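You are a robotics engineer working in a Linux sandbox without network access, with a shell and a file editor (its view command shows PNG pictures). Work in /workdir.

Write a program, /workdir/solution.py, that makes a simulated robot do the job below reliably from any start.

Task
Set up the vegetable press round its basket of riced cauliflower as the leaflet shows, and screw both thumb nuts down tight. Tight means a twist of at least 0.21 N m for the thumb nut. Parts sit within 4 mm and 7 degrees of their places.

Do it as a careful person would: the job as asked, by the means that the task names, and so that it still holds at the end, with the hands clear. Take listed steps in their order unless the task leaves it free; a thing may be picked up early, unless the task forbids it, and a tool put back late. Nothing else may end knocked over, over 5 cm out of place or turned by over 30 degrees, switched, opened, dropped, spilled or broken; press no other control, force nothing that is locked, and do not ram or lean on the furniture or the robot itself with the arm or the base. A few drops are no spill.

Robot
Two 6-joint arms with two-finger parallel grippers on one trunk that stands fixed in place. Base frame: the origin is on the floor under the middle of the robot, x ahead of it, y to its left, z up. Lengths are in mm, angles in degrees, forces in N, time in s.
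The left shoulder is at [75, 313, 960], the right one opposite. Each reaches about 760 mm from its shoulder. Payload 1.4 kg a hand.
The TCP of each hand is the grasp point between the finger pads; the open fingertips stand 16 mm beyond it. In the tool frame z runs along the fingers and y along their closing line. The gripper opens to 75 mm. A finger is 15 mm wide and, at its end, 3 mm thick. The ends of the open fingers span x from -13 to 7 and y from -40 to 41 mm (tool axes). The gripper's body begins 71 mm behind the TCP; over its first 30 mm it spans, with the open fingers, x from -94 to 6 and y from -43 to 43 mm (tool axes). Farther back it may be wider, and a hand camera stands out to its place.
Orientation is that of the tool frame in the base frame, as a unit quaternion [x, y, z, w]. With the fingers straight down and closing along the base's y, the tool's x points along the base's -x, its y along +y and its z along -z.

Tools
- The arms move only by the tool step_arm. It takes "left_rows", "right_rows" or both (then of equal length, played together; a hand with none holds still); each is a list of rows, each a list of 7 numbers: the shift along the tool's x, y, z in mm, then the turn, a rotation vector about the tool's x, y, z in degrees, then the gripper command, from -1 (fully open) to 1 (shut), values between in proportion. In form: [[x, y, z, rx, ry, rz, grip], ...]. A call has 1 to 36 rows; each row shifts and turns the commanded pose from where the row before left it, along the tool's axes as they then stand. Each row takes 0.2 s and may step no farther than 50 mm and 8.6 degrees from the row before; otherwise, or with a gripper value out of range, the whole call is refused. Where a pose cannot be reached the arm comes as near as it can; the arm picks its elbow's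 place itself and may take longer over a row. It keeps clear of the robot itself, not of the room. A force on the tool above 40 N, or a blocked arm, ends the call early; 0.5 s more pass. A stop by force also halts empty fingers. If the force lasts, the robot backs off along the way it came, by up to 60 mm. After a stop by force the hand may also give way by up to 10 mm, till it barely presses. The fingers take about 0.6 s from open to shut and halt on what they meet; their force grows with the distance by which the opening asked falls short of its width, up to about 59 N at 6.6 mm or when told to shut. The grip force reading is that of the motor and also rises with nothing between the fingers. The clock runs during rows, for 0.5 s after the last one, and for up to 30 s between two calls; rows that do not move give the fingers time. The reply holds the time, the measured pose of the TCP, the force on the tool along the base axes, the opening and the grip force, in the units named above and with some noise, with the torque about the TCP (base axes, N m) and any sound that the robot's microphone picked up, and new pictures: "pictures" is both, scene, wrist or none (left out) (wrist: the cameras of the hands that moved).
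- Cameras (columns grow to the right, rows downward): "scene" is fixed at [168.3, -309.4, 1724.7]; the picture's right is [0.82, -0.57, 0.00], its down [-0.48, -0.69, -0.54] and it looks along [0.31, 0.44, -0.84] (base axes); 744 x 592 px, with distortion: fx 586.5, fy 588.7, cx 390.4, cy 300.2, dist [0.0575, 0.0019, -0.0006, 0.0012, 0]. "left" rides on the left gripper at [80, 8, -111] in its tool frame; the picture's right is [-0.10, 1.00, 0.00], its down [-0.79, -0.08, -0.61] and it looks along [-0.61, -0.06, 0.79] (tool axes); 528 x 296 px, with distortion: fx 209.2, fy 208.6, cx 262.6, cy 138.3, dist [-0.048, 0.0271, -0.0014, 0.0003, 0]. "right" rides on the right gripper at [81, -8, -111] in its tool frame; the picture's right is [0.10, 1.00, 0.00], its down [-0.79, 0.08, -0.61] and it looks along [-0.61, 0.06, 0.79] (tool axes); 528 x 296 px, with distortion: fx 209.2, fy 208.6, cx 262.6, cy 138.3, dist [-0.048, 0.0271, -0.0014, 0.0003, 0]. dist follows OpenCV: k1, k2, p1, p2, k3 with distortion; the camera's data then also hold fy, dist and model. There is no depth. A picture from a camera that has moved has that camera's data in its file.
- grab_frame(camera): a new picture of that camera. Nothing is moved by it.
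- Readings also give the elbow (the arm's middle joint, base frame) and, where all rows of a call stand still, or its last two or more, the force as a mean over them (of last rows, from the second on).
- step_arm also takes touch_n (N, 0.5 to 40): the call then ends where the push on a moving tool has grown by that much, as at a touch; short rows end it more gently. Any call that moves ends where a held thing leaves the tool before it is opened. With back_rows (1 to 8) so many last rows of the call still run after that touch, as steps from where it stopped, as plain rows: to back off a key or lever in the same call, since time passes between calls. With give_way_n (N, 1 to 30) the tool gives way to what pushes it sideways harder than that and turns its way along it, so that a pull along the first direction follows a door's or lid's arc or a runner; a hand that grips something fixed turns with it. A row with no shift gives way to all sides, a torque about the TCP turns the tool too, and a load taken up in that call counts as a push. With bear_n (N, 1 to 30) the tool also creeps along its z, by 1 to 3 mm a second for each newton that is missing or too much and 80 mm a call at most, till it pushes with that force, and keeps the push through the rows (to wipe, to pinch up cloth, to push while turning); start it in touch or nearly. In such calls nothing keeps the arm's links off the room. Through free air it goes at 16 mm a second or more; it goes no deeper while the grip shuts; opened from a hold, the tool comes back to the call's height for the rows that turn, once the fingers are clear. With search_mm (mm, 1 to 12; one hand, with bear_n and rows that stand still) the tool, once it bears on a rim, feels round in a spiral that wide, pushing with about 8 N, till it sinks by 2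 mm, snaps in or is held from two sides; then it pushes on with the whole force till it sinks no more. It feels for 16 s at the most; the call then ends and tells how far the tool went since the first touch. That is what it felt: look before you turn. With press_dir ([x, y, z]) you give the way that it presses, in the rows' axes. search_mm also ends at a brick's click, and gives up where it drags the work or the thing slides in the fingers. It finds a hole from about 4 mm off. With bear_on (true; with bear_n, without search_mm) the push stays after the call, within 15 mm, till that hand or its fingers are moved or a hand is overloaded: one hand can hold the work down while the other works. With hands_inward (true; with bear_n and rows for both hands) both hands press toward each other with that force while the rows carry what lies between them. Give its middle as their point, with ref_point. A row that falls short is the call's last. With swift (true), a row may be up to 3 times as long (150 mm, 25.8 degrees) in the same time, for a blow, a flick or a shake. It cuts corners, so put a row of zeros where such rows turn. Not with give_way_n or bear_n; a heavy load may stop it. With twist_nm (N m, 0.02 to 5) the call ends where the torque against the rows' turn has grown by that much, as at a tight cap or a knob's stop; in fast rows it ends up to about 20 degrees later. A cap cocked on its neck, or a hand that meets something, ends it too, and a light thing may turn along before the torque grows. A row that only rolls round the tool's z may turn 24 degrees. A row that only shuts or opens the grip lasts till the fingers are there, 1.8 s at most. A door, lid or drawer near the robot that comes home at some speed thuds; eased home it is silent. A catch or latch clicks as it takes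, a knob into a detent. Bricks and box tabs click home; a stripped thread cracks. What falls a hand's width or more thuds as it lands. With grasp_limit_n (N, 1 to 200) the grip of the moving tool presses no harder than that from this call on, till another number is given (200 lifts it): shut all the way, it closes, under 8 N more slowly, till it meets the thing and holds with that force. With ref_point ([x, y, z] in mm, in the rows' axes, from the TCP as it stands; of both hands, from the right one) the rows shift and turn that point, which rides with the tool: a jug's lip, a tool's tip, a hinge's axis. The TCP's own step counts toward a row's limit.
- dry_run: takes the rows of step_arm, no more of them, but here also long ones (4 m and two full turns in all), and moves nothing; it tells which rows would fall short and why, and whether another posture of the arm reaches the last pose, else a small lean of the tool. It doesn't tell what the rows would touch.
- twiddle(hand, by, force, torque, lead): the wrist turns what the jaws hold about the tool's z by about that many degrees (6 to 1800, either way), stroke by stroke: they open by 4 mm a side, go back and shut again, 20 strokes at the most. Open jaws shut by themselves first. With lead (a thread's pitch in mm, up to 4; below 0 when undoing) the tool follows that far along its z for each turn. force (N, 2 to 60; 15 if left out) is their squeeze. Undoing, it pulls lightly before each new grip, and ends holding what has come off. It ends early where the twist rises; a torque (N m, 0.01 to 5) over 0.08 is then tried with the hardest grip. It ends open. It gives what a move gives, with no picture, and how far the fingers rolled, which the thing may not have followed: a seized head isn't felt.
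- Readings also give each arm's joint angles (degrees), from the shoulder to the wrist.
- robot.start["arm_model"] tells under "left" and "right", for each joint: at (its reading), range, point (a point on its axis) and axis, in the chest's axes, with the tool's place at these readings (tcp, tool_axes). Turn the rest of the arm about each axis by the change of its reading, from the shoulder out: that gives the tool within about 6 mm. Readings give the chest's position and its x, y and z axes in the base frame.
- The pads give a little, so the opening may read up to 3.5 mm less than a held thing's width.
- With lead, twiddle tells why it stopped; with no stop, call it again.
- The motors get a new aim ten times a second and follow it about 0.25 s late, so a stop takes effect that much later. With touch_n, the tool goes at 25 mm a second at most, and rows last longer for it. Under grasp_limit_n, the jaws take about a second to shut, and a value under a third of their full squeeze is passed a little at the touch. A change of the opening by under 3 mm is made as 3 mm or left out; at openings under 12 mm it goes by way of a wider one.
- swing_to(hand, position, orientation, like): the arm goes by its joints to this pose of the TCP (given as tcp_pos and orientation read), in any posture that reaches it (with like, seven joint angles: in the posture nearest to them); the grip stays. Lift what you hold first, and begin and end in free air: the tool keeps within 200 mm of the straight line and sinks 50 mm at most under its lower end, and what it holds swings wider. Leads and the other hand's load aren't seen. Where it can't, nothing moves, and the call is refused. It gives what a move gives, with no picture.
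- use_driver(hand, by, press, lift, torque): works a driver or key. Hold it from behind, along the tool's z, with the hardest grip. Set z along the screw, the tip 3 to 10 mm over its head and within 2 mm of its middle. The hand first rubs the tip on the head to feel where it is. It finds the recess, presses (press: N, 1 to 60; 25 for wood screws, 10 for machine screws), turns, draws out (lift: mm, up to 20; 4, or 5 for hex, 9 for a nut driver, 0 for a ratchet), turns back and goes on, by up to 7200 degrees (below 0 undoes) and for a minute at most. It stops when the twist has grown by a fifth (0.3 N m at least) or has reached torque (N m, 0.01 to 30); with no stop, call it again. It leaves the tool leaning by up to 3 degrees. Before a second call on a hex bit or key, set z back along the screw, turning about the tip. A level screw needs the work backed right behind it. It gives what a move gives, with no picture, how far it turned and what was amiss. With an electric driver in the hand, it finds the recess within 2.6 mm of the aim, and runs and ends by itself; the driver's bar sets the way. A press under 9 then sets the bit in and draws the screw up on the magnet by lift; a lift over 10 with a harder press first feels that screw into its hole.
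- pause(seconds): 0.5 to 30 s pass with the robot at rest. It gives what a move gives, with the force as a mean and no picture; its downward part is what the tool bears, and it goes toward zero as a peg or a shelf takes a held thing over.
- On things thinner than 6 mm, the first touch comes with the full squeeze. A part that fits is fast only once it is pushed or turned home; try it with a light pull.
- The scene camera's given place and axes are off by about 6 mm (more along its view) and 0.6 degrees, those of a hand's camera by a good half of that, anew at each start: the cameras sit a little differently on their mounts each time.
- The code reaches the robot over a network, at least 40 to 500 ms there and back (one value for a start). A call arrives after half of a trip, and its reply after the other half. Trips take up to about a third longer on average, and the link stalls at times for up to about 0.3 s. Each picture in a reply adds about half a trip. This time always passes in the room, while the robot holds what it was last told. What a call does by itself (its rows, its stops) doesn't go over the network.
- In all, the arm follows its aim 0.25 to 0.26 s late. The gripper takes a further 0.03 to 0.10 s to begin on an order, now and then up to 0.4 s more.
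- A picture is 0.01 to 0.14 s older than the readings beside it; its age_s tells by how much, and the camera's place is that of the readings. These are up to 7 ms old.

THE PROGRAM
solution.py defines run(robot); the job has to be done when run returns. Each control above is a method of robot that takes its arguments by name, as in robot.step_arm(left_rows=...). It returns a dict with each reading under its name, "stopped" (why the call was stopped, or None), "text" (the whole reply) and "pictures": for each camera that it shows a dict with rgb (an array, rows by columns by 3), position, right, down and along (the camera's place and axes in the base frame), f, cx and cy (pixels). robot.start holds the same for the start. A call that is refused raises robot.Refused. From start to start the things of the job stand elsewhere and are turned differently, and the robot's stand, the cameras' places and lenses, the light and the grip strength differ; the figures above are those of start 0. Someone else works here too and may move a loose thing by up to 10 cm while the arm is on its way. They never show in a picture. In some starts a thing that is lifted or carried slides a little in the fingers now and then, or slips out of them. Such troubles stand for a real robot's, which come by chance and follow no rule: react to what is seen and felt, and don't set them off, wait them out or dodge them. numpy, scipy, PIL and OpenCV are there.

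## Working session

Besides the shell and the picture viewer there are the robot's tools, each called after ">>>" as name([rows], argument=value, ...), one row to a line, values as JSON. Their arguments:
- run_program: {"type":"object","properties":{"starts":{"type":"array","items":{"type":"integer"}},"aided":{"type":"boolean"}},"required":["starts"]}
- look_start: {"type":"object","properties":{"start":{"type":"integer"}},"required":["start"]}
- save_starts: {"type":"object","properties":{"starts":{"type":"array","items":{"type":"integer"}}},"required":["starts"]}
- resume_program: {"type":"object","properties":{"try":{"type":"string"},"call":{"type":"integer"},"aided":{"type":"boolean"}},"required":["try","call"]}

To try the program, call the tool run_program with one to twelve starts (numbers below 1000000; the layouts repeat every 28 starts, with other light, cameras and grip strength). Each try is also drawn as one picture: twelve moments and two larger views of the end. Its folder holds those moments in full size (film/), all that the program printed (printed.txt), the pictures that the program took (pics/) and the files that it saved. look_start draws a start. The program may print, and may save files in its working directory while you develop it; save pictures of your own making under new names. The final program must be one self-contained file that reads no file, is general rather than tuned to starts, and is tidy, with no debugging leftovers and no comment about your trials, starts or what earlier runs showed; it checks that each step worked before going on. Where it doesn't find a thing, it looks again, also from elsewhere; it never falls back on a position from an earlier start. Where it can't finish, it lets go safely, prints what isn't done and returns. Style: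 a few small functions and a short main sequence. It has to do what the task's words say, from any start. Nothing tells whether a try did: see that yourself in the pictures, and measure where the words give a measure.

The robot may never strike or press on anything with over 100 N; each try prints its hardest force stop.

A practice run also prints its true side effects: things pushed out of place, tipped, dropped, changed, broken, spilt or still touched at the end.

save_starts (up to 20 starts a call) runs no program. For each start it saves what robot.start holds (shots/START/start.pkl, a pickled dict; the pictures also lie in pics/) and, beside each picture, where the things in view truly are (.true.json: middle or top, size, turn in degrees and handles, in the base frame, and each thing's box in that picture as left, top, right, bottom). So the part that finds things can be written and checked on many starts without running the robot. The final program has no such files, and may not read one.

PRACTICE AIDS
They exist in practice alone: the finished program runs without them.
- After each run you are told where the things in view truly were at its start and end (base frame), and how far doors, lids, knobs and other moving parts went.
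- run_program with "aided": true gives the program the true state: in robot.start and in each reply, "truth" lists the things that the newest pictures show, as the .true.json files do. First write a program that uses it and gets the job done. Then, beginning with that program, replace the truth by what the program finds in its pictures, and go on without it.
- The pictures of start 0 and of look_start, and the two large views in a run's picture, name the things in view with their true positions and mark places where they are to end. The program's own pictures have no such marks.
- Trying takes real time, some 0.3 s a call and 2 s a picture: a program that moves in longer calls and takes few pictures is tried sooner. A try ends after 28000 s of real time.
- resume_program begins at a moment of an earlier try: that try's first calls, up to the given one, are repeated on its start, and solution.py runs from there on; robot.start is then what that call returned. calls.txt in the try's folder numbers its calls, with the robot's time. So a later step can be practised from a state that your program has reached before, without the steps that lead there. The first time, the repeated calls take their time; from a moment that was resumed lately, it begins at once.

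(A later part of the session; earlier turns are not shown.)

```bash
cd /workdir; cat src/a_shapes.py src/b_arm.py
```

```text
"""Sets up the vegetable press as its leaflet shows and screws both thumb nuts down tight.

Lengths are in mm, angles in degrees; a pose is a 4 x 4 matrix in the base frame.
"""
from collections import namedtuple
from contextlib import suppress
from functools import cache, cached_property

import cv2
import numpy as np
from numpy.linalg import inv, norm
from scipy.ndimage import distance_transform_edt
from scipy.spatial.distance import cdist
from scipy.spatial.transform import Rotation

RNG = np.random.default_rng(0)


class Failed(Exception):
    """A step did not work."""


# ---------------------------------------------------------------- poses

def frame(x=0, y=0, z=0, roll=0, pitch=0, yaw=0):
    """The pose with this place and these turns; arrays give an array of poses."""
    x, y, z, *turns = np.broadcast_arrays(x, y, z, roll, pitch, yaw)
    (a, b, c), (d, e, f) = np.cos(np.radians(turns)), np.sin(np.radians(turns))
    cells = [c * b, c * e * d - f * a, c * e * a + f * d, x,
             f * b, f * e * d + c * a, f * e * a - c * d, y,
             -e, b * d, b * a, z, 0 * a, 0 * a, 0 * a, 0 * a + 1]
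    return np.stack(cells, -1).reshape(x.shape + (4, 4))


def rigid(rotation, place):
    pose = np.zeros(np.shape(place)[:-1] + (4, 4))
    pose[..., :3, :3], pose[..., :3, 3], pose[..., 3, 3] = rotation, place, 1
    return pose


def carry(pose, points):
    """Points given in the pose's frame, in the frame around it."""
    return points @ np.swapaxes(pose[..., :3, :3], -1, -2) + pose[..., None, :3, 3]


def step_between(a, b):
    """Shift and rotation vector that lead from pose a to pose b, in a's axes."""
    change = inv(a) @ b
    return np.concatenate([change[..., :3, 3], Rotation.from_matrix(change[..., :3, :3]).as_rotvec(True)], -1)


def stepped(pose, step):
    return pose @ rigid(Rotation.from_rotvec(step[..., 3:], True).as_matrix(), step[..., :3])


def line(a, b, shift, turn):
    """Poses from a to b, no more than that shift and turn apart."""
    step = step_between(a, b)
    count = int(max(norm(step[:3]) / shift, norm(step[3:]) / turn)) + 1
    return stepped(a, np.linspace(0, 1, count + 1)[:, None] * step)


def combos(*ranges):
    return [grid.ravel() for grid in np.meshgrid(*ranges, indexing='ij')]


def heading(vector):
    return np.degrees(np.arctan2(vector[..., 1], vector[..., 0]))


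def lean(pose):
    return np.degrees(np.arccos(np.clip(pose[..., 2, 2], -1, 1)))


# ---------------------------------------------------------------- things

TABLE, ROD_TOP, ROD_X = 740, 235, 95
ROUNDING = 1.4  # the rounded top edges of the base and the boards show this much below their tops
Tube = namedtuple('Tube', 'radius low high bore x rings', defaults=(0, 0, 2))
Box = namedtuple('Box', 'half_x half_y low high')
SHAPES = {
    'base': [Box(123.3, 78.9, 5.3, 28.9), Tube(73.3, 28.9, 34.6, 71.2)] + [Tube(3.8, 35, ROD_TOP - 1, 0, x) for x in (ROD_X, -ROD_X)],
    'drip pan': [Tube(68, 0, 24, 64.5), Tube(64.5, 0, 4)],
    'drain grid': [Tube(50.2, 0, 24, 46), Tube(62.5, 3.3, 7)],
    'basket': [Tube(45, 0, 74, 42), Tube(42, 0, 49)],
    'press plate': [Tube(39.7, 3, 10.5), Tube(10.8, 10.5, 34)],
    'pusher block': [Tube(21, 0, 60)],
    'cross bar': [Box(116, 18, 0, 18)] + [Tube(4.8, 0, 18, 0, x) for x in (ROD_X, -ROD_X)],
    'spring': [Tube(8.5, 0, 36, 5.7, rings=4)],
    'collar': [Tube(11, 0, 9, 4.7)],
    'thumb nut': [Tube(8, 0, 9.5, 4), Tube(15.5, 9.5, 21, 4)],
    'board': [Box(157.2, 134.9, 1.6, 6.6)],
    'leaflet': [Box(.5, 210, 0, 309)],
    'stand': [Box(174, 415, 800, 882), Box(105, 350, 882, 960)],
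    'unseen parts': [Box(500, 900, 0, 85)],
    'wall': [Box(900, 100, 0, 2000)],
}


class Thing:
    """A known shape whose pose has its origin in the middle of its foot."""

    def __init__(self, name, pose):
        self.name, self.pose, self.shape = name, pose, SHAPES[name]
        self.height, self.radius = max(solid.high for solid in self.shape), max(solid[0] for solid in self.shape)
        self.size = norm([self.radius, self.height / 2, getattr(self.shape[0], 'half_y', 0)])
        self.viewing_distance, self.failed_holds, self.seat = 170 + self.radius ** 2 / 120, [], None

    @property
    def middle(self):
        return self.pose[:3, 3] + self.pose[:3, 2] * self.height / 2

    @property
    def centred(self):
        return rigid(self.pose[:3, :3], self.middle)

    def distance(self, points):
        x, y, z = np.moveaxis((points - self.pose[:3, 3]) @ self.pose[:3, :3], -1, 0)
        least = np.inf
        for solid in self.shape:
            if isinstance(solid, Box):
                aside = corner(abs(x) - solid.half_x, abs(y) - solid.half_y)
            else:
                out = np.hypot(x - solid.x, y)
                aside = np.maximum(out - solid.radius, solid.bore - out) if solid.bore else out - solid.radius
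            least = np.minimum(least, corner(aside, np.maximum(solid.low - z, z - solid.high)))
        return least

    def skin(self):
        """Points on the top and the bottom of each solid, in the thing's own frame."""
        points = []
        for solid in self.shape:
            if isinstance(solid, Box):
                x, y = combos(np.linspace(-solid.half_x, solid.half_x, 20), [-solid.half_y, 0, solid.half_y])
            else:
                out, around = combos(np.arange(solid.radius, solid.bore, -22), np.linspace(0, 2 * np.pi, 4 + int(solid.radius / 3), False))
                x, y = solid.x + out * np.cos(around), out * np.sin(around)
            points += [np.c_[x, y, 0 * x + z] for z in (solid.low, solid.high)]
        return np.vstack(points)

    def nudged(self, values):
        """The pose after a shift and a turn about the thing's middle, in its own axes."""
        return stepped(self.centred, values) @ frame(z=-self.height / 2)


def corner(a, b):
    """Signed distance to a corner from the signed distances to its two faces."""
    return np.hypot(np.maximum(a, 0), np.maximum(b, 0)) + np.minimum(np.maximum(a, b), 0)


# ---------------------------------------------------------------- the arms

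UPPER, FORE, BEND, WRIST, HAND, ASIDE = 264, 252.3, 13.75, 73.8, 166.2, 43.9
LIMITS = np.array([[-148, 173], [-88, 118], [32, 165], [-88, 88], [8, 172], [-118, 118]])
LINK_WEIGHTS = [(11.8, 0, 132), (8.8, 0, 126), (7.8, 0, 50), (7.8, -35, -95)]  # N, at this x and z
SOFTNESS, SLACK = np.array([0, .05, 0, .5, .8, 0]), np.array([.11, .3, .04, .04, .1, 0])  # per N m; either way
FRICTION = np.array([.18, .2, .2, .27, .3, .35])  # how far each joint trails its command when it bears no weight
STIFFNESS = np.array([1.4, 1.4, 1.4, .22, .2, .2])  # N m for each degree that a joint is kept from its command
# The readings make up for the wrist's errors by a step of the whole arm about its root: this much, and this much per degree.
USUAL_STEP, WRIST_STEPS = [.5, 0, -1, 0, -1.15, 0], np.array([[4.1, 0, -.6, 0, 0, 0], [0, -1.4, 0, -.05, 0, -.24], [0, .6, 0, 0, 0, 0]])
OPEN = 75
# Sections of a finger in tool axes: z, thickness, x of its back edge. Its front edge is straight.
BLADE = np.array([[15.8, 2.4, -4.7], [8, 3.9, -12.2], [0, 5.3, -18.7], [-10, 7, -25], [-20, 11, -31.5],
                  [-30, 15.2, -38], [-40, 19.4, -46], [-56, 24, -93]])
FRONT = 6.6
PAD = frame(1, 0, 12)
# Balls (x, y, z, radius) that cover the upper arm, the forearm, the wrist and the hand.
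LINK_BALLS = [
    [[0, 0, z, 55] for z in (130, 200, 264)],
    [[0, 0, z, 50] for z in (70, 130, 190, 252)],
    [[0, 0, 74, 45], [-40, 0, 74, 42], [-72, 0, 74, 42]],
    [[x, y, -84, 22] for x in (-80, -56, -32, -8) for y in (-30, 0, 30)] + [[-44, 0, z, 38] for z in (-115, -145)]
    + [[x, 0, -120, 13] for x in (0, 15, 30, 45, 60, 72)] + [[91, y, -124, 23] for y in (-6, 6)],
]


def links(side, joints):
    """Poses of the upper arm, the forearm, the wrist and the tool."""
    swing, shoulder, elbow, bend, tip, roll = np.moveaxis(joints, -1, 0)
    upper = frame(60, side * 300, 960, yaw=-side * swing) @ frame(20, pitch=shoulder)
    fore = upper @ frame(z=UPPER, pitch=elbow - BEND)
    wrist = fore @ frame(z=FORE, pitch=bend + BEND)
    hand = wrist @ frame(z=WRIST, roll=side * (90 - tip)) @ frame(yaw=-side * roll)
    return upper, fore, wrist, hand @ frame(ASIDE, 0, HAND)


def solve_joints(side, tool):
    """Joint angles for a tool pose."""
    wrist = (tool @ [-ASIDE, 0, -HAND, 1])[..., :3] - [60, side * 300, 960]
    axes = frame(yaw=-heading(wrist)) @ tool
    pitch = np.arctan2(axes[..., 0, 2], axes[..., 2, 2]) % (2 * np.pi)
    out = np.hypot(wrist[..., 0], wrist[..., 1]) - 20 - WRIST * np.sin(pitch)
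    up = wrist[..., 2] - WRIST * np.cos(pitch)
    elbow = np.arccos(np.clip((out ** 2 + up ** 2 - UPPER ** 2 - FORE ** 2) / (2 * UPPER * FORE), -1, 1))
    shoulder = np.arctan2(out, up) - np.arctan2(FORE * np.sin(elbow), UPPER + FORE * np.cos(elbow))
    angles = [-side * np.radians(heading(wrist)), shoulder, elbow, pitch - shoulder - elbow,
              side * np.arcsin(np.clip(axes[..., 1, 2], -1, 1)), -side * np.arctan2(axes[..., 1, 0], axes[..., 1, 1])]
    return np.degrees(np.stack(angles, -1)) + [0, 0, BEND, -BEND, 90, 0]


def finger_balls(width):
    balls = []
    for z, thickness, back in BLADE:
        radius = thickness / 2
        for x in np.linspace(FRONT - radius, back + radius, int((FRONT - back) / (4 + radius)) + 1):
            balls += [[x, side * (width / 2 + radius), min(z, BLADE[0, 0] - radius), radius * 1.15] for side in (1, -1)]
    return np.array(balls)


def camera_pose(picture):
    return rigid(Rotation.from_matrix(np.c_[picture['right'], picture['down'], picture['along']]).as_matrix(), picture['position'])


def torques(side, joints, weights):
    """The torque that weights on the links put on each joint."""
    frames = links(side, joints[..., None, :] + np.eye(7, 6))
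    energy = sum(weight * (pose @ [x, 0, z, 1])[..., 2] for pose, (weight, x, z) in zip(frames[-len(weights):], weights))
    return np.degrees(energy[..., 6:] - energy[..., :6]) / 1000


def sag(side, joints, push):
    """How far each joint stands beyond its reading while the tool pushes down with that force."""
    torque = torques(side, joints, LINK_WEIGHTS) - torques(side, joints, [(push, 0, 12)])
    return torque * SOFTNESS + np.tanh(torque * 20) * SLACK


class Arm:
    """One arm: where its tool truly is, where it can go, and how it gets there."""

    def __init__(self, robot, name):
        self.robot, self.name, self.side = robot, name, 1 if name == 'left' else -1
        self.reply, self.opening, self.root = robot.start, OPEN, frame(60, self.side * 300, 960)
        self.read_mount = inv(self.read_pose) @ camera_pose(robot.start['pictures'][name])
        self.errors = np.zeros(18)  # of the joints' zeros, the root's pose and the camera's mount
        self.lag, self.aim, self.push, self.balance = np.zeros(6), self.motors, 0, np.ones(4, np.float32)
        self.other, self.engaged = None, False  # engaged: the fingers are round a part
        self.load = self.hold = self.origin = None  # what it carries, that part's pose in the tool's frame, and where it lay

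    def reading(self, key):
        return np.array(self.reply[f'{self.name}_{key}'])

    @property
    def read_pose(self):
        return rigid(Rotation.from_quat(self.reading('orientation')).as_matrix(), self.reading('tcp_pos'))

    @property
    def width(self):
        return float(self.reading('width'))

    @property
    def touching(self):
        force = self.reading('wrist_force')
        return force[2] > 4.5 or norm(force) > 10

    @property
    def motors(self):
        return solve_joints(self.side, self.read_pose)

    @property
    def joints(self):
        return self.motors + sag(self.side, self.motors, self.push) + self.lag

    @property
    def pose(self):
        return self.tool_pose(self.joints)

    @property
    def mount(self):
        return stepped(self.read_mount, self.errors[..., 12:18])

    def joint_errors(self, joints):
        """How far each joint stands from its reading; its share in the arm's step about the root is 8.6 degrees at the most."""
        step = (USUAL_STEP + self.errors[..., 3:6] @ WRIST_STEPS) * np.tile([1, self.side], 3) + self.errors[..., 6:12]
        shares = 100 * (solve_joints(self.side, stepped(self.root, step / 100) @ inv(self.root) @ links(self.side, joints)[-1]) - joints)
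        return self.errors[..., :6] + shares / (abs(shares).max(-1, keepdims=True) / 8.6).clip(1)

    def tool_pose(self, joints):
        return links(self.side, joints + self.joint_errors(joints))[-1]

    def read_joints(self, poses, rounds=6):
        joints = true = solve_joints(self.side, poses)
        for _ in range(rounds):
            joints = true - self.joint_errors(joints.clip(*LIMITS.T + [[-3], [3]]))
        return joints

    def spare(self, poses):
        """Degrees left to the nearest joint limit; below 0 the pose is out of reach."""
        joints = self.read_joints(poses, 1)
        return np.minimum(joints - LIMITS[:, 0], LIMITS[:, 1] - joints).min(-1)

    def balls(self, poses, width):
        """Middles and radii of the balls that cover the arm at these tool poses."""
        frames = links(self.side, solve_joints(self.side, poses))[:3] + (poses, poses)
        groups = [np.array(group) for group in LINK_BALLS] + [finger_balls(width)]
        middles = [carry(pose, group[:, :3]) for pose, group in zip(frames, groups)]
        return np.concatenate(middles, -2), np.vstack(groups)[:, 3]

    def distance(self, points):
        middles, radii = self.balls(self.pose, self.width)
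        return (cdist(points.reshape(-1, 3), middles) - radii).min(1).reshape(points.shape[:-1]) - 15

    def gaps(self, poses, obstacles, width, load=None):
        """At each pose, the room left to the joints, round the arm, and round the fingers with the points of their load."""
        gaps = np.repeat(6 * self.spare(poses)[..., None], 3, -1)
        within = gaps[..., 0] > -30
        if within.any():
            middles, radii = self.balls(poses[within], width)
            if load is not None:
                middles = np.concatenate([middles, carry(poses[within], load)], 1)
                radii = np.r_[radii, np.zeros(len(load))]
            room = np.min([middles[..., 2] - TABLE] + [obstacle.distance(middles) for obstacle in obstacles], 0) - radii
            gaps[within, 1:] = np.minimum.reduceat(room, [0, sum(map(len, LINK_BALLS))], 1)
        return gaps

    def route(self, goal, obstacles, count=3000):
        """Poses to pass through on a free way to the goal; what is held stays about as upright as it is."""
        ends, load = np.array([self.pose, goal]), carry(self.hold, self.load.skin()) if self.load else None
        end_gaps = self.gaps(ends, obstacles, self.width, load).clip([[-99], [-4]])

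        def advance(a, b):
            """A free pose on the line from a to b, and whether it is b."""
            poses = line(a, b, 10, 3)
            wanted = np.minimum(end_gaps - 2 + cdist(poses[:, :3, 3], ends[:, :3, 3])[..., None] * room / 100, room).min(1)
            free = (self.gaps(poses, obstacles, self.width, load) >= wanted).all(1)
            return poses[-1 if free.all() else int(.7 * free.argmin())], free.all()

        def grow(tree, target):
            way = tree[norm(step_between(np.array([way[-1] for way in tree]), target) * [1, 1, 1, 3, 3, 3], axis=1).argmin()]
            stop, arrived = advance(way[-1], target)
            if arrived or not np.allclose(stop, way[-1]):
                tree.append(way + [stop])
            return stop, arrived

        # Two trees of ways grow from both ends, towards ever wider detours and with ever less room, until they meet.
        trees, tilt = [[[end]] for end in ends], 4 if self.load and self.load.size > 40 else 25
        for attempt in range(count):
            scale, room, side = min(attempt / 500, 1) ** .3, 16 - 8 * attempt / count, attempt % 2
            detour = stepped(ends[0], RNG.random() * step_between(*ends)) if attempt % 3 == 0 else trees[side][RNG.integers(len(trees[side]))][-1]
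            nudge = frame(*scale * RNG.normal([-30, 0, 100, 0, 0, 0], [110, 110, 110, tilt, tilt, 35]) * RNG.choice([1, 1, .3]))
            stop, _ = grow(trees[side], rigid((nudge @ detour)[:3, :3], (nudge + detour)[:3, 3]))
            if stop is trees[side][-1][-1] and grow(trees[1 - side], stop)[1]:
                way, stops = trees[0][-1] + trees[1][-1][-2::-1], []
                while len(way) > 1:
                    way = way[next((k for k in range(len(way) - 1, 1, -1) if advance(way[0], way[k])[1]), 1):]
                    stops.append(way[0])
                return stops
        raise Failed(f'no free way for the {self.name} arm')

    def play(self, steps, **options):
        """Runs rows of shifts and turns at the present opening; returns why they stopped early, if they did."""
        rows = [[*map(float, step), 1 - 2 * float(self.opening) / OPEN] for step in steps]
        for first in range(0, len(rows), 36):
            before = self.joints[0]
            try:
                self.reply = self.robot.step_arm(**{f'{self.name}_rows': rows[first:first + 36]}, **options)
            except self.robot.Refused as refusal:
                raise Failed(f'the robot refuses a move: {refusal}') from refusal
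            self.lag[0] = np.clip(self.lag[0] + before - self.joints[0], -SLACK[0], SLACK[0])
            if self.reply['stopped']:
                return self.reply['stopped']

    def check_load(self):
        if part := self.load:
            part.pose = self.pose @ self.hold
            if self.width < GRIPS[part.name].width / 3:
                self.load = None
                raise Failed(f'the {part.name} has slipped out of the fingers')

    def follow(self, stops, pace=40, push=None):
        """Moves in straight lines through the stops, in free air or else pushing down with the given force."""
        poses, self.push = [self.pose], push or 0
        for stop in stops:
            poses += list(line(poses[-1], stop, pace, 7.6)[1:])
        joints, lead, aims = self.read_joints(np.array(poses)), 0, [links(self.side, self.aim)[-1]]
        commands = joints - sag(self.side, joints, self.push) - self.lag + torques(self.side, joints, [(self.push, 0, 12)]) / STIFFNESS
        frictions = FRICTION + .08 * abs(torques(self.side, joints, LINK_WEIGHTS)) / STIFFNESS
        for change, command, friction in zip(np.diff(joints, axis=0), commands[1:], frictions[1:]):
            lead = np.clip(lead + 3 * change, -friction, friction)
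            aims += list(line(aims[-1], links(self.side, command + lead)[-1], 49, 8.5)[1:])
        stopped = self.play(step_between(np.array(aims[:-1]), np.array(aims[1:])))
        self.aim = self.motors if stopped else command + lead
        if push is None and not self.touching:
            self.aim = self.aim.clip(self.motors - friction, self.motors + friction)
        self.check_load()
        if stopped:
            raise Failed(f'the {self.name} arm has met something')

    def settle(self, goal, within=1.2):
        """Repeats a move until the tool is that near to the goal; if it meets something, it eases off."""
        for _ in range(8):
            miss = step_between(self.pose, goal)
            if norm(miss[:3]) < within and norm(miss[3:]) < within:
                break
            self.follow([goal])
            if self.touching:
                self.follow([frame(z=2) @ self.pose], push=0)
                break

    def set_opening(self, opening):
        if opening != self.opening:
            self.opening = opening
            self.play(np.zeros((1, 6)))

    def look(self):
        self.play(np.zeros((1, 6)), pictures='wrist')
        return View(self, self.reply['pictures'][self.name])
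```

```bash
cd /workdir; cat src/c_sight.py src/c_spot.py
```

```text
# ---------------------------------------------------------------- matching shapes to pictures

def hidden(shape, points, eye):
    """Which points the solids hide from the eye, all in the shape's frame."""
    rays = eye - points + 1e-6
    covered = np.zeros(points.shape[:-1], bool)

    def between(axis, low, high):
        a, b = (low + .15 - points[..., axis]) / rays[..., axis], (high - .15 - points[..., axis]) / rays[..., axis]
        return np.minimum(a, b), np.maximum(a, b)

    def within(x, radius):
        start, square = points[..., :2] - [x, 0], (rays[..., :2] ** 2).sum(-1)
        middle = -(start * rays[..., :2]).sum(-1) / square
        half = np.sqrt(np.maximum(middle ** 2 - ((start ** 2).sum(-1) - radius ** 2) / square, 0))
        return middle - half, middle + half

    for solid in shape:
        if isinstance(solid, Box):
            spans, bore = [between(0, -solid.half_x, solid.half_x), between(1, -solid.half_y, solid.half_y)], (9, 9)
        else:
            spans, bore = [within(solid.x, solid.radius - .15)], within(solid.x, solid.bore + .15)
        enter, leave = np.swapaxes(spans + [between(2, solid.low, solid.high)], 0, 1)
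        enter, leave = enter.max(0).clip(0), leave.min(0).clip(None, 1)
        covered |= (leave > enter) & ((bore[0] > enter) | (bore[1] < leave))
    return covered


def straight(a, b, spacing):
    """Points along an edge, each followed by the edge's direction."""
    a, b = np.array(a, float), np.array(b, float)
    count = 1 + int(norm(b - a) / spacing)
    return np.c_[a + np.outer((np.arange(count) + .5) / count, b - a), np.tile((b - a) / norm(b - a), (count, 1))]


def circle(x, radius, z, spacing):
    around = np.linspace(0, 2 * np.pi, max(10, int(2 * np.pi * radius / spacing)), False)
    cos, sin = np.cos(around), np.sin(around)
    return np.stack([x + radius * cos, radius * sin, 0 * cos + z, -sin, cos, 0 * cos], 1)


def outline(shape, eye, spacing):
    """The edges of a shape that the eye can see."""
    edges = []
    for solid in shape:
        levels = solid.low, solid.high
        if isinstance(solid, Box):
            posts = np.array([[1, 1], [-1, 1], [-1, -1], [1, -1]]) * solid[:2]
            edges += [straight([*a, z], [*b, z], spacing) for a, b in zip(posts, np.roll(posts, 1, 0)) for z in levels]
        else:
            towards = eye[:2] - [solid.x, 0]
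            sides = np.radians(heading(towards)) + np.array([1, -1]) * np.arccos(min(1, solid.radius / norm(towards)))
            posts = np.c_[solid.x + solid.radius * np.cos(sides), solid.radius * np.sin(sides)]
            edges += [circle(solid.x, solid.radius, z, spacing) for z in np.linspace(*levels, solid.rings)]
            edges += [circle(solid.x, solid.bore, z, spacing) for z in levels if solid.bore]
        edges += [straight([*post, solid.low], [*post, solid.high], spacing) for post in posts]
    edges = np.vstack(edges)
    return edges[~hidden(shape, edges[:, :3], eye)]


def finger_outline(width):
    edges = []
    for side in (1, -1):
        outer = [[FRONT, side * (width / 2 + thickness), z] for z, thickness, _ in BLADE[:-1]]
        inner = [[back, side * width / 2, z] for z, _, back in BLADE[:-1]]
        chain = outer[::-1] + [[FRONT, side * width / 2, BLADE[0, 0]]] + inner
        edges += [straight(a, b, 2) for a, b in zip(chain, chain[1:])]
    return np.vstack(edges)


def sample(image, pixels, method=cv2.INTER_LINEAR):
    grid = pixels.reshape(-1, pixels.shape[-2], 2).astype(np.float32)
    values = [cv2.remap(image, part, None, method) for part in np.array_split(grid, 1 + len(grid) // 30000)]
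    return np.concatenate(values).reshape(pixels.shape[:-1] + image.shape[2:])


# Warmth, pinkness, lightness and mottling of each thing: their usual values and their spreads.
TONES = np.float32([[39, 13, -52, 0], [52, -91, 39, 0], [0, 65, 0, 0], [0, 0, 0, 65]]).T
COLOURS = {
    'table': ((45, 0, -6, -107), (11, 4, 38, 33)),
    'board': ((3, -10, -15, -117), (3.5, 2.7, 30, 33)),
    'base': ((41, 44, -69, -102), (17, 17, 41, 54)),
    'clutter': ((14, -2, -40, -80), (20, 14, 46, 120)),
    'drain grid': ((12, -56, -30, -26), (7, 12, 34, 63)),
    'drip pan': ((3, 0, -20, -107), (5.5, 4.7, 45, 52)),
    'basket': ((20, -4, -60, -74), (9.5, 3.6, 24, 36)),
    'press plate': ((10, -1, 28, -106), (4.4, 2.5, 30, 40)),
    'pusher block': ((28, 10, -88, -104), (10, 3.8, 40, 50)),
    'cross bar': ((48, 4, -62, -106), (6, 3, 40, 44)),
    'spring': ((11, 1, -51, 51), (7, 2.8, 28, 20)),
    'collar': ((58, -16, -36, 46), (27, 7.4, 65, 46)),
    'thumb nut': ((2, 2, -100, -28), (8, 3.3, 38, 52)),
}
BACKGROUND = 'table', 'board', 'base', 'clutter', 'drain grid'


def tones_of(colours):
    """Turns red, green, blue and mottling into measures that change little with the light."""
    return np.log((colours + 15) / (370 - colours)) @ TONES


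def density(tones, names):
    """How common these tones are on the named things."""
    total = 0
    for usual, spread in (np.float32(COLOURS[name]) for name in names):
        total += (1 + (tones - usual) ** 2 @ spread ** -2 / 6) ** -5 / spread.prod()
    return total


class View:
    """A picture from a hand's camera, with the arm's readings at that moment."""

    def __init__(self, arm, picture):
        self.arm, self.picture, self.width = arm, picture, arm.width
        self.joints, self.error, self.other_arm = arm.joints, np.zeros(6), arm.other.balls(arm.other.pose, arm.other.width)
        rgb = picture['rgb'][:204]
        lab = cv2.cvtColor(np.float32(rgb) / 255, cv2.COLOR_RGB2Lab)
        mottling = cv2.morphologyEx(cv2.GaussianBlur(abs(lab - cv2.medianBlur(lab, 5))[..., 0], (0, 0), 1), cv2.MORPH_OPEN, np.ones((5, 5)))
        self.colours = np.dstack([rgb, 255 * np.tanh(mottling / 2)]).astype(np.uint8)
        self.mask_fingers()
        smooth = cv2.GaussianBlur(lab * np.float32([1, 1.5, 1.5]), (0, 0), .7) / 32
        dx, dy = cv2.Scharr(smooth, -1, 1, 0), cv2.Scharr(smooth, -1, 0, 1)
        xx, xy, yy = (dx * dx).sum(-1), 2 * (dx * dy).sum(-1), (dy * dy).sum(-1)
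        peak = cv2.dilate(xx + yy, np.ones((5, 5))) + 3 * np.median(xx + yy) + 2
        self.tensor, self.field = np.dstack([xx, xy, yy]), np.dstack([(xx - yy) / peak, xy / peak])
        self.fields, self.maps = {}, {}

    def mask_fingers(self):
        self.clear = np.zeros(self.colours.shape[:2], np.uint8)
        self.clear[2:-2, 2:-2] = 1
        for side in (1, -1):
            hull = np.array([[x, side * (self.width / 2 + y), z + 2] for z, thickness, back in BLADE
                             for x in (FRONT + 1, back) for y in (-2, thickness + 3)])
            cv2.fillConvexPoly(self.clear, cv2.convexHull(self.project(carry(inv(self.arm.mount), hull)).astype(np.int32)), 0)

    def coloured_like(self, name):
        """How surely each pixel has the colour of that thing rather than that of the background."""
        if name not in self.maps:
            tones = tones_of(self.colours * self.arm.balance)
            self.maps = {name: density(tones, [name]) / (density(tones, {name, *BACKGROUND}) + 1e-9)}
        return self.maps[name]

    @cached_property
    def pits(self):
        """How plainly each pixel belongs to a small dark hole, and to such a hole in wood."""
        light = cv2.GaussianBlur(np.float32(self.colours[..., 1]), (0, 0), .7)
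        strokes = np.ones((1, 15)), np.ones((15, 1)), np.eye(11), np.eye(11)[::-1]
        rim = np.min([cv2.morphologyEx(light, cv2.MORPH_CLOSE, np.uint8(stroke)) for stroke in strokes], 0)
        pits = np.tanh(4 * (rim - light) / (rim + 25)) ** 2
        warmth, pinkness, *_ = cv2.split(tones_of(cv2.blur(self.colours, (15, 15)) * self.arm.balance))
        return np.dstack([cv2.blur(pits, (3, 3)), cv2.dilate(pits * ((warmth > 20) & (abs(pinkness - 2) < 12)), np.ones((3, 3)))])

    @property
    def camera(self):
        return stepped(self.arm.tool_pose(self.joints) @ self.arm.mount, self.error)

    @camera.setter
    def camera(self, pose):
        self.error = step_between(self.arm.tool_pose(self.joints) @ self.arm.mount, pose)

    def project(self, points):
        """Pixels of points that are given in the camera's frame."""
        lens = self.picture
        k1, k2, p1, p2 = lens['dist'][:4]
        depth = points[..., 2].clip(5)
        x, y = points[..., 0] / depth, points[..., 1] / depth
        square = x * x + y * y
        scale = 1 + square * (k1 + k2 * square) + 2 * (p1 * y + p2 * x)
        return np.stack([lens['f'] * (x * scale + p2 * square) + lens['cx'], lens['fy'] * (y * scale + p1 * square) + lens['cy']], -1)

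    def trace(self, pose, edges):
        """Pixels and normals of the edges of something at that pose in the camera's frame."""
        pixels = self.project(carry(pose, edges[..., :3]))
        along = self.project(carry(pose, edges[..., :3] + edges[..., 3:] / 2)) - pixels + 1e-9
        return pixels, along[..., ::-1] * [1, -1] / norm(along, axis=-1, keepdims=True)

    def support(self, pose, edges, blur, mottled=False):
        """How plainly the picture shows each edge, give or take the blur: 1 at best, 0 by chance."""
        if blur not in self.fields:
            self.fields = {blur: cv2.GaussianBlur(self.field, (0, 0), blur) * np.hypot(1, blur / .9, dtype=np.float32)}
        pixels, normals = self.trace(pose.astype(np.float32), edges.astype(np.float32))
        field, x, y = sample(self.fields[blur], pixels), normals[..., 0], normals[..., 1]
        support = (field[..., 0] * (x * x - y * y) + field[..., 1] * 2 * x * y).clip(-.5, 1)
        return support + sample(self.colours, pixels)[..., 3] / 365 - .5 if mottled else support

    def nearest_edges(self, pixels, normals, reach):
        """How far along each normal the likeliest edge lies, and how much to trust it."""
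        shifts, (x, y) = np.arange(-reach - 1, reach + 1.1, .25), normals.T
        tensors = sample(self.tensor, pixels[:, None] + shifts[:, None] * normals[:, None])
        profile = np.sqrt(abs((tensors * np.c_[x * x, x * y, y * y][:, None]).sum(-1)))
        profile = cv2.GaussianBlur(profile, (9, 1), 1.6)
        before, here, after = profile[:, :-2], profile[:, 1:-1], profile[:, 2:]
        merit = (here > before) * (here >= after) * here / (here + 4) * np.exp(-1.4 * (shifts[1:-1] / reach) ** 2)
        best = np.arange(len(pixels)), merit.argmax(1)
        before, here, after = before[best], here[best], after[best]
        fraction = ((before - after) / (before - 2 * here + after - 1e-6)).clip(-1, 1)
        return shifts[best[1] + 1] + fraction / 8, (merit[best] > 0) * here ** 2 / (here ** 2 + 9)

    def shows(self, points, things):
        """Which points lie in the picture, hidden neither by an arm nor by one of the things."""
        camera, (middles, radii) = self.camera, self.other_arm
        rays, middles = carry(inv(camera), points), carry(inv(camera), middles)
        shown = sample(self.clear, self.project(rays[:, None]))[:, 0] > 0
        rays, points = rays[shown], points[shown]
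        squares, products = (rays ** 2).sum(1, keepdims=True), rays @ middles.T
        share = (products / squares).clip(0, 1)
        covered = (share * (share * squares - 2 * products) < (radii + 2.5) ** 2 - (middles ** 2).sum(1)).any(1)
        for thing in things:
            middle = (inv(camera) @ [*thing.middle, 1])[:3]
            near = middle @ middle - (rays @ middle) ** 2 / squares[:, 0] < thing.size ** 2
            if near.any():
                covered[near] |= hidden(thing.shape, carry(inv(thing.pose), points[near]), (inv(thing.pose) @ camera)[:3, 3])
        shown[shown] = ~covered
        return shown

    def edges(self, thing, things=(), coarse=1):
        """The edges of a thing that are in sight among the other things."""
        edges = outline(thing.shape, (inv(thing.pose) @ self.camera)[:3, 3], coarse * (1 + thing.radius / 30))
        return edges[self.shows(carry(thing.pose, edges[:, :3]), [other for other in things if other is not thing])]


def climb(score, middle, spread, blurs, count=300):
    """Random search for the values with the best score, which narrows as the blur shrinks."""
    scatter = np.diag(np.square(spread))
    for blur in blurs:
        trials = RNG.multivariate_normal(middle, scatter, count)
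        best = trials[np.argsort(-score(trials, blur))[:count // 15]]
        middle, scatter = best.mean(0), .75 * (best - middle).T @ (best - middle) / len(best) + .15 * scatter
    return middle


def fit(sightings, poses_for, values, spread, reaches):
    """Adjusts values until the sighted edges lie on edges of the pictures.

    A sighting is a view and the edges of something in it; poses_for(values) gives each sighting's pose
    in its camera's frame. The spread tells how far from zero each value may be expected.
    """
    values, prior = np.array(values, float), np.diag(np.asarray(spread, float) ** -2)
    for reach in reaches:
        poses = poses_for(values)
        slopes = np.stack([step_between(poses, poses_for(values + nudge)) * 100 for nudge in np.eye(len(values)) / 100], -1)
        rows = [np.zeros((0, len(values) + 2))]
        for (view, edges), pose, slope in zip(sightings, poses, slopes):
            if len(edges):
                pixels, normals = view.trace(pose, edges)
                moved = view.project(carry(stepped(pose, np.eye(6) / 100), edges[:, :3])) - pixels
                rows.append(np.column_stack([(100 * moved * normals).sum(-1).T @ slope, *view.nearest_edges(pixels, normals, reach)]))
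        rows, change = np.vstack(rows), 0 * values
        effect, misses, trust = rows[:, :-2], rows[:, -2], rows[:, -1]
        for _ in range(5):
            weighted = effect.T * trust / (1 + ((misses - effect @ change) / (.3 * reach)) ** 2)
            change = np.linalg.solve(weighted @ effect + prior, weighted @ misses - prior @ values)
        values += change
    return values


def matcher(views, thing, things=(), coarse=2):
    """A function that tells how well the views bear out the thing at poses near its own."""
    sightings = [(view, inv(view.camera), view.edges(thing, things, coarse)) for view in views]
    count = 8 + sum(len(edges) for *_, edges in sightings)
    return lambda poses, blur: sum((view.support(seen @ poses, edges, blur, thing.name == 'spring').sum(-1) for view, seen, edges in sightings if len(edges)),
                                   np.zeros(poses.shape[:-2])) / count


VIEW_SPREAD = np.array([.8, .8, .8, .15, .15, .15])


def refine(views, thing, things, spread, blurs):
    """Moves the thing, within about the spread, to where the views show it; returns how well they do."""
    match, rough = matcher(views, thing, things), Thing(thing.name, thing.pose)
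    nudge = climb(lambda nudges, blur: match(rough.nudged(nudges), blur) - .004 * ((nudges / spread) ** 2).sum(1), np.zeros(6), spread, blurs)
    thing.pose, cameras = rough.nudged(nudge), np.array([view.camera for view in views])
    values = fit([(view, view.edges(thing, things)) for view in views],
                 lambda values: inv(stepped(cameras, values[6:].reshape(-1, 6))) @ rough.nudged(values[:6]),
                 np.r_[nudge, np.zeros(6 * len(views))], np.r_[spread, np.tile(VIEW_SPREAD, len(views) - 1), VIEW_SPREAD / 4], (2, 1.5, 1.5, 1))
    thing.pose = rough.nudged(values[:6])
    return matcher(views, thing, things)(thing.pose, 1)


def anchor(view, landmarks, things):
    """Corrects the pose of the view's camera by where the landmarks appear."""
    camera, poses = view.camera, np.array([landmark.pose for landmark in landmarks])
    view.error = fit([(view, view.edges(landmark, things)) for landmark in landmarks], lambda error: inv(stepped(camera, error)) @ poses,
                     np.zeros(6), VIEW_SPREAD, (4, 4, 3, 2, 1.5, 1.5))


def table_grid(spacing, height):
    x, y = np.mgrid[100:860:spacing, -720:760:spacing]
    return np.dstack([x, y, 0 * x + height]).astype(float)


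def slab_poses(views, name, yaws, allowed=lambda grid: True):
    """The poses in which the top of a slab covers a patch of its colour, the best first."""
    slab = SHAPES[name][0]
    grid, votes, counts = table_grid(8, TABLE + slab.high), 0, .5
    for view in views:
        pixels = view.project(carry(inv(view.camera), grid))
        votes += sample(view.clear, pixels) * (sample(view.coloured_like(name), pixels) * allowed(grid) - .3)
        counts += sample(view.clear, pixels)
    around = np.dstack([*np.mgrid[-240:241:8, -240:241:8], np.zeros((61, 61))])
    masks = [(abs(carry(frame(yaw=-yaw), around)[..., :2]) < slab[:2]).all(-1) for yaw in yaws]
    scores = np.array([cv2.filter2D(votes / counts, -1, mask / mask.sum(), borderType=cv2.BORDER_CONSTANT) for mask in masks])
    if scores.max() < .08:
        raise Failed(f'the {name} is not to be seen')
    turn, row, column = np.unravel_index(np.argsort(-scores, None)[:min((scores > .6 * scores.max()).sum(), 20000)], scores.shape)
    return frame(*grid[row, column, :2].T, TABLE, yaw=yaws[turn])


# ---------------------------------------------------------------- calibration

ERROR_SPREAD = np.array([.4, .6, .6, 2.5, 2.5, 2.5, 2.5, 2.5, 2, .3, .6, .01, 3, 3, 5, .25, .25, .25])


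def slid(pose, values):
    """The pose, slid and turned on the table."""
    return frame(*pose[:3, 3]) @ frame(values[..., 0], values[..., 1], yaw=values[..., 2]) @ frame(*-pose[:3, 3]) @ pose


def slide_into_place(views, thing, spread, blurs, things=()):
    """Slides the thing on the table to where the views show it; returns how well they do."""
    match = matcher(views, thing, things, 3)
    thing.pose = slid(thing.pose, climb(lambda slides, blur: match(slid(thing.pose, slides), blur), np.zeros(3), spread, blurs))
    return match(thing.pose, 1)


def calibrate_colours(arm, views, base):
    """Finds the camera's white balance from the table and the boards beside the base."""
    points = base.pose[:3, 3] + np.transpose(combos(np.arange(-70, 200, 12), np.arange(-400, 400, 12), 0))
    colours = np.vstack([sample(view.colours, view.project(carry(inv(view.camera), points)))[view.shows(points, [base])] for view in views])
    casts = np.float32(np.transpose(combos(np.arange(-20, 21), 0, np.arange(-20, 21), 0))) / 100
    odds = [np.log1p(density(tones_of(colours * np.exp(cast)), ['board', 'table']) * 5e5).mean() - 3 * cast @ cast for cast in casts]
    arm.balance = np.exp(casts[np.argmax(odds)])


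def calibrate_mount(arm, views):
    """Finds where the camera sits from where the fingers appear."""
    shifts = np.stack(combos(np.arange(-10, 11), np.arange(-10, 11), np.arange(-15, 16, 3), 0, 0, 0), 1)
    tools = inv(stepped(arm.read_mount, shifts))
    scores = sum(view.support(tools, finger_outline(view.width)[::3], 1).mean(1) for view in views)
    arm.errors[12:] = shifts[scores.argmax()]
    for view in views:
        view.mask_fingers()


def calibrate_roughly(arm, views, base):
    """Searches for the arm's errors and the base's pose that explain the views; returns that pose."""
    known, edges = arm.errors[6:], [outline(base.shape, (inv(base.pose) @ view.camera)[:3, 3], 25) for view in views]

    def score(trials, blur):
        arm.errors = np.c_[trials[:, :6], np.tile(known, (len(trials), 1))]
        poses = slid(base.pose, trials[:, 6:])
        return np.mean([view.support(inv(view.camera) @ poses, some, blur).mean(1) for view, some in zip(views, edges)], 0)

    best = climb(score, np.zeros(9), np.r_[ERROR_SPREAD[:6], 15, 15, 5], np.repeat([9, 6, 4, 3, 2, 1], 4), 900)
    arm.errors = np.r_[best[:6], known]
    return slid(base.pose, best[6:])


def calibrate(arms, views, landmarks, things, reaches):
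    """Fits the arms' errors and the landmarks' places on the table to all the views."""
    starts = [landmark.pose for landmark in landmarks]
    views = [view for arm in arms for view in views if view.arm is arm]

    def poses_for(values):
        cameras = []
        for arm, errors in zip(arms, values[:36].reshape(2, -1)):
            arm.errors = errors.copy()
            cameras += list(inv(arm.tool_pose(np.array([view.joints for view in views if view.arm is arm])) @ arm.mount))
        for landmark, start, slide in zip(landmarks, starts, values[36:].reshape(-1, 3)):
            landmark.pose = slid(start, slide)
        tools = {arm: inv(arm.mount) for arm in arms}
        return np.concatenate([cameras @ landmark.pose for landmark in landmarks] + [[tools[view.arm] for view in views]])

    sightings = [(view, view.edges(landmark, things)) for landmark in landmarks for view in views]
    sightings += [(view, finger_outline(view.width)[::3]) for view in views]
    values = np.concatenate([arm.errors for arm in arms] + [np.zeros(3 * len(landmarks))])
    poses_for(fit(sightings, poses_for, values, np.r_[ERROR_SPREAD, ERROR_SPREAD, [50, 50, 20] * len(landmarks)] / 5, reaches))


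# ---------------------------------------------------------------- spotting loose parts

# The angles by which each part can lie tipped on level ground.
LEANS = {'drain grid': (0,), 'basket': (0,), 'drip pan': (0,), 'press plate': (0,), 'pusher block': (0, 90), 'collar': (0, 0, 90),
         'thumb nut': (0, 46, 90, 180), 'spring': (0, 90, 90), 'cross bar': (0,)}
EYES = frame(*combos(0, 0, 0, 0, np.arange(6, 180, 12), np.arange(0, 360, 20)))


@cache
def templates(name):
    """What a part shows to each side, from its middle.

    That is 32 edges in order all round; 16 points on the part, 16 beside it and the mouth of its bore; and how rich in edges the side is.
    """
    part, rings, patches, lengths = Thing(name, frame()), [], [], []
    shape, margin = part.shape[:1] if name == 'cross bar' else part.shape, 3 + part.size / 12
    steps = np.linspace(-1, 1, 45) * (part.size + margin)
    screen = np.dstack([*np.meshgrid(steps, steps), np.zeros((45, 45))])

    def evenly(points, count):
        return points[np.argsort(heading(points[:, :3] @ axes))[np.linspace(0, len(points), count, False).astype(int)]]

    for axes in EYES[:, :3, :3]:
        eye, points = part.middle + 300 * axes[:, 2], screen @ axes.T
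        edges = outline(shape, eye, .7 + part.radius / 30) - [*part.middle, 0, 0, 0]
        edges = edges[np.unique((edges[:, :3] @ axes[:, :2] * 12 / part.size).round(), axis=0, return_index=True)[1]]
        rings.append(evenly(edges, 32))
        lengths.append(len(edges))
        away = distance_transform_edt(~hidden(shape, 2 * (part.middle + points) - eye, eye), steps[1] - steps[0])
        patches.append([*evenly(points[away == 0], 16), *evenly(points[abs(away / margin - 1) < .25], 16), np.sign(axes[2, 2]) * part.middle])
    return np.float32(rings), np.float32(patches), lengths / np.mean(lengths) - 1


def pitted(views, points, things):
    """How plainly the views show a hole at each point; a point that none of them shows stays doubtful."""
    total, weights = np.full(len(points), .06), np.full(len(points), .3)
    for view in views:
        shown = view.shows(points, things)
        if shown.any():
            seen = carry(inv(view.camera), points[shown])
            weight = (250 / norm(seen, axis=1).clip(250)) ** 2
            total[shown] += weight * sample(view.pits, view.project(seen[:, None]))[:, 0, 1]
            weights[shown] += weight
    return total / weights


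def likeness(views, name, poses, things, blur):
    """How well the views bear out a part's edges all round, its colour and its holes, with its middle at each of many poses."""
    total, weights = np.zeros((len(poses), 8)), np.full((len(poses), 1), .4)
    for view in views:
        shown = view.shows(poses[:, :3, 3], things)
        if shown.any():
            seen = np.float32(inv(view.camera) @ poses[shown])
            sides = ((seen[:, None, :3, 3] @ seen[:, :3, :3])[:, 0] @ np.float32(EYES[:, :3, 2].T)).argmin(1)
            edges, points, richness = (template[sides] for template in templates(name))
            quarters, pixels = view.support(seen, edges, blur).reshape(-1, 4, 8).mean(2), view.project(carry(seen, points))
            tints = sample(view.coloured_like(name), pixels[:, :32]).reshape(-1, 2, 16).mean(2)
            weight = (250 / norm(seen[:, :3, 3:], axis=1).clip(250)) ** 2
            total[shown] += weight * np.c_[quarters, tints, sample(view.pits, pixels[:, 32:])[..., 0], richness]
            weights[shown] += weight
    *quarters, inside, outside, bore, richness = (total / weights).T
    scores = (np.mean(quarters, 0) + np.min(quarters, 0)) * np.minimum(.25 + inside, .5) + .5 * inside - .3 * outside
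    if name in ('collar', 'thumb nut'):
        scores += .2 * (bore - .4) + .3 * richness
    if name == 'cross bar':
        holes = [pitted(views, (poses @ [x, 0, 9, 1])[:, :3], things) for x in (ROD_X, -ROD_X)]
        scores = .33 * scores + .35 * (np.mean(holes, 0) + np.min(holes, 0))
    return scores


def ground(points, slabs):
    """The height of the table, or of a slab on it, under each point."""
    heights = np.full(points.shape[:-1], float(TABLE))
    for slab in slabs:
        box = slab.shape[0]
        heights[(abs((points - slab.pose[:3, 3]) @ slab.pose[:3, :2]) < box[:2]).all(-1)] = TABLE + box.high + ROUNDING
    return heights


def in_batches(function, values):
    return np.concatenate([function(batch) for batch in np.array_split(values, 1 + len(values) // 2500)])


def spot(views, name, places, slabs, things):
    """The likeness and the pose of the likeliest such part that rests near one of the places and is none of the things."""
    part = Thing(name, frame())
    skin = part.skin() - part.middle

    def thrown(somewhere):
        pitch = RNG.choice(LEANS[name], len(somewhere)) + RNG.normal(0, 200 / part.size, len(somewhere))
        return frame(*somewhere[:, :2].T, pitch=pitch, yaw=RNG.uniform(0, 360, len(somewhere)))

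    def drop_and_rate(poses):
        points = carry(np.float32(poses), np.float32(skin))
        floors = ground(points, slabs)
        lifts = (floors - points[..., 2]).max(1)
        poses[:, 2, 3] += lifts * (abs(lifts) > 1.5)
        askew = abs(lean(poses)[:, None] - LEANS[name]).min(1) - 500 / part.size * (np.ptp(floors, 1) > 0)
        free = np.min([thing.distance(poses[:, :3, 3] + [0, 0, 3]) for thing in things], 0) > 5.5
        free &= cdist(poses[:, :3, 3], [thing.middle for thing in things]).min(1) > 15
        return np.where(free, likeness(views, name, poses, things, blur) - (askew - 3).clip(0, 20) / part.size / 10, -9)

    if name == 'cross bar':
        holes = np.repeat(places * [1, 1, 0], 8, 0) + RNG.uniform([-4, -4, TABLE + 16], [4, 4, TABLE + 30], (8 * len(places), 3))
        holes = holes[np.argsort(-in_batches(lambda batch: pitted(views, batch, things), holes))[:200]]
        poses = thrown(np.repeat(holes, 150, 0)) @ frame(ROD_X)
    else:
        poses = thrown(np.repeat(places, len(LEANS[name]), 0))
    for blur, count in zip(np.geomspace(2 + min(part.size, 70) / 25, 1, 9), (300, 100, 60, 40, 30, 20, 20, 10, 10)):
        scores = in_batches(drop_and_rate, poses)
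        ranked = poses[np.argsort(-scores)]
        kinds = np.c_[ranked[:, :2, 3] / 25, ranked[:, :3, 2] * 1.2].round()
        best = ranked[np.sort(np.unique(kinds, axis=0, return_index=True)[1])[:count]]
        parents = np.resize(best, (int(300 * count ** .5), 4, 4))
        nudges = frame(*RNG.normal(0, blur * np.r_[1.2, 1.2, .5, np.array([35, 35, 70]) / part.size], (len(parents), 6)).T)
        children = rigid((nudges @ parents)[:, :3, :3], (nudges + parents)[:, :3, 3])
        poses = np.concatenate([best, children, thrown(children[:10 * count, :3, 3])])
    return scores.max(), best[0] @ frame(z=-part.height / 2)
```

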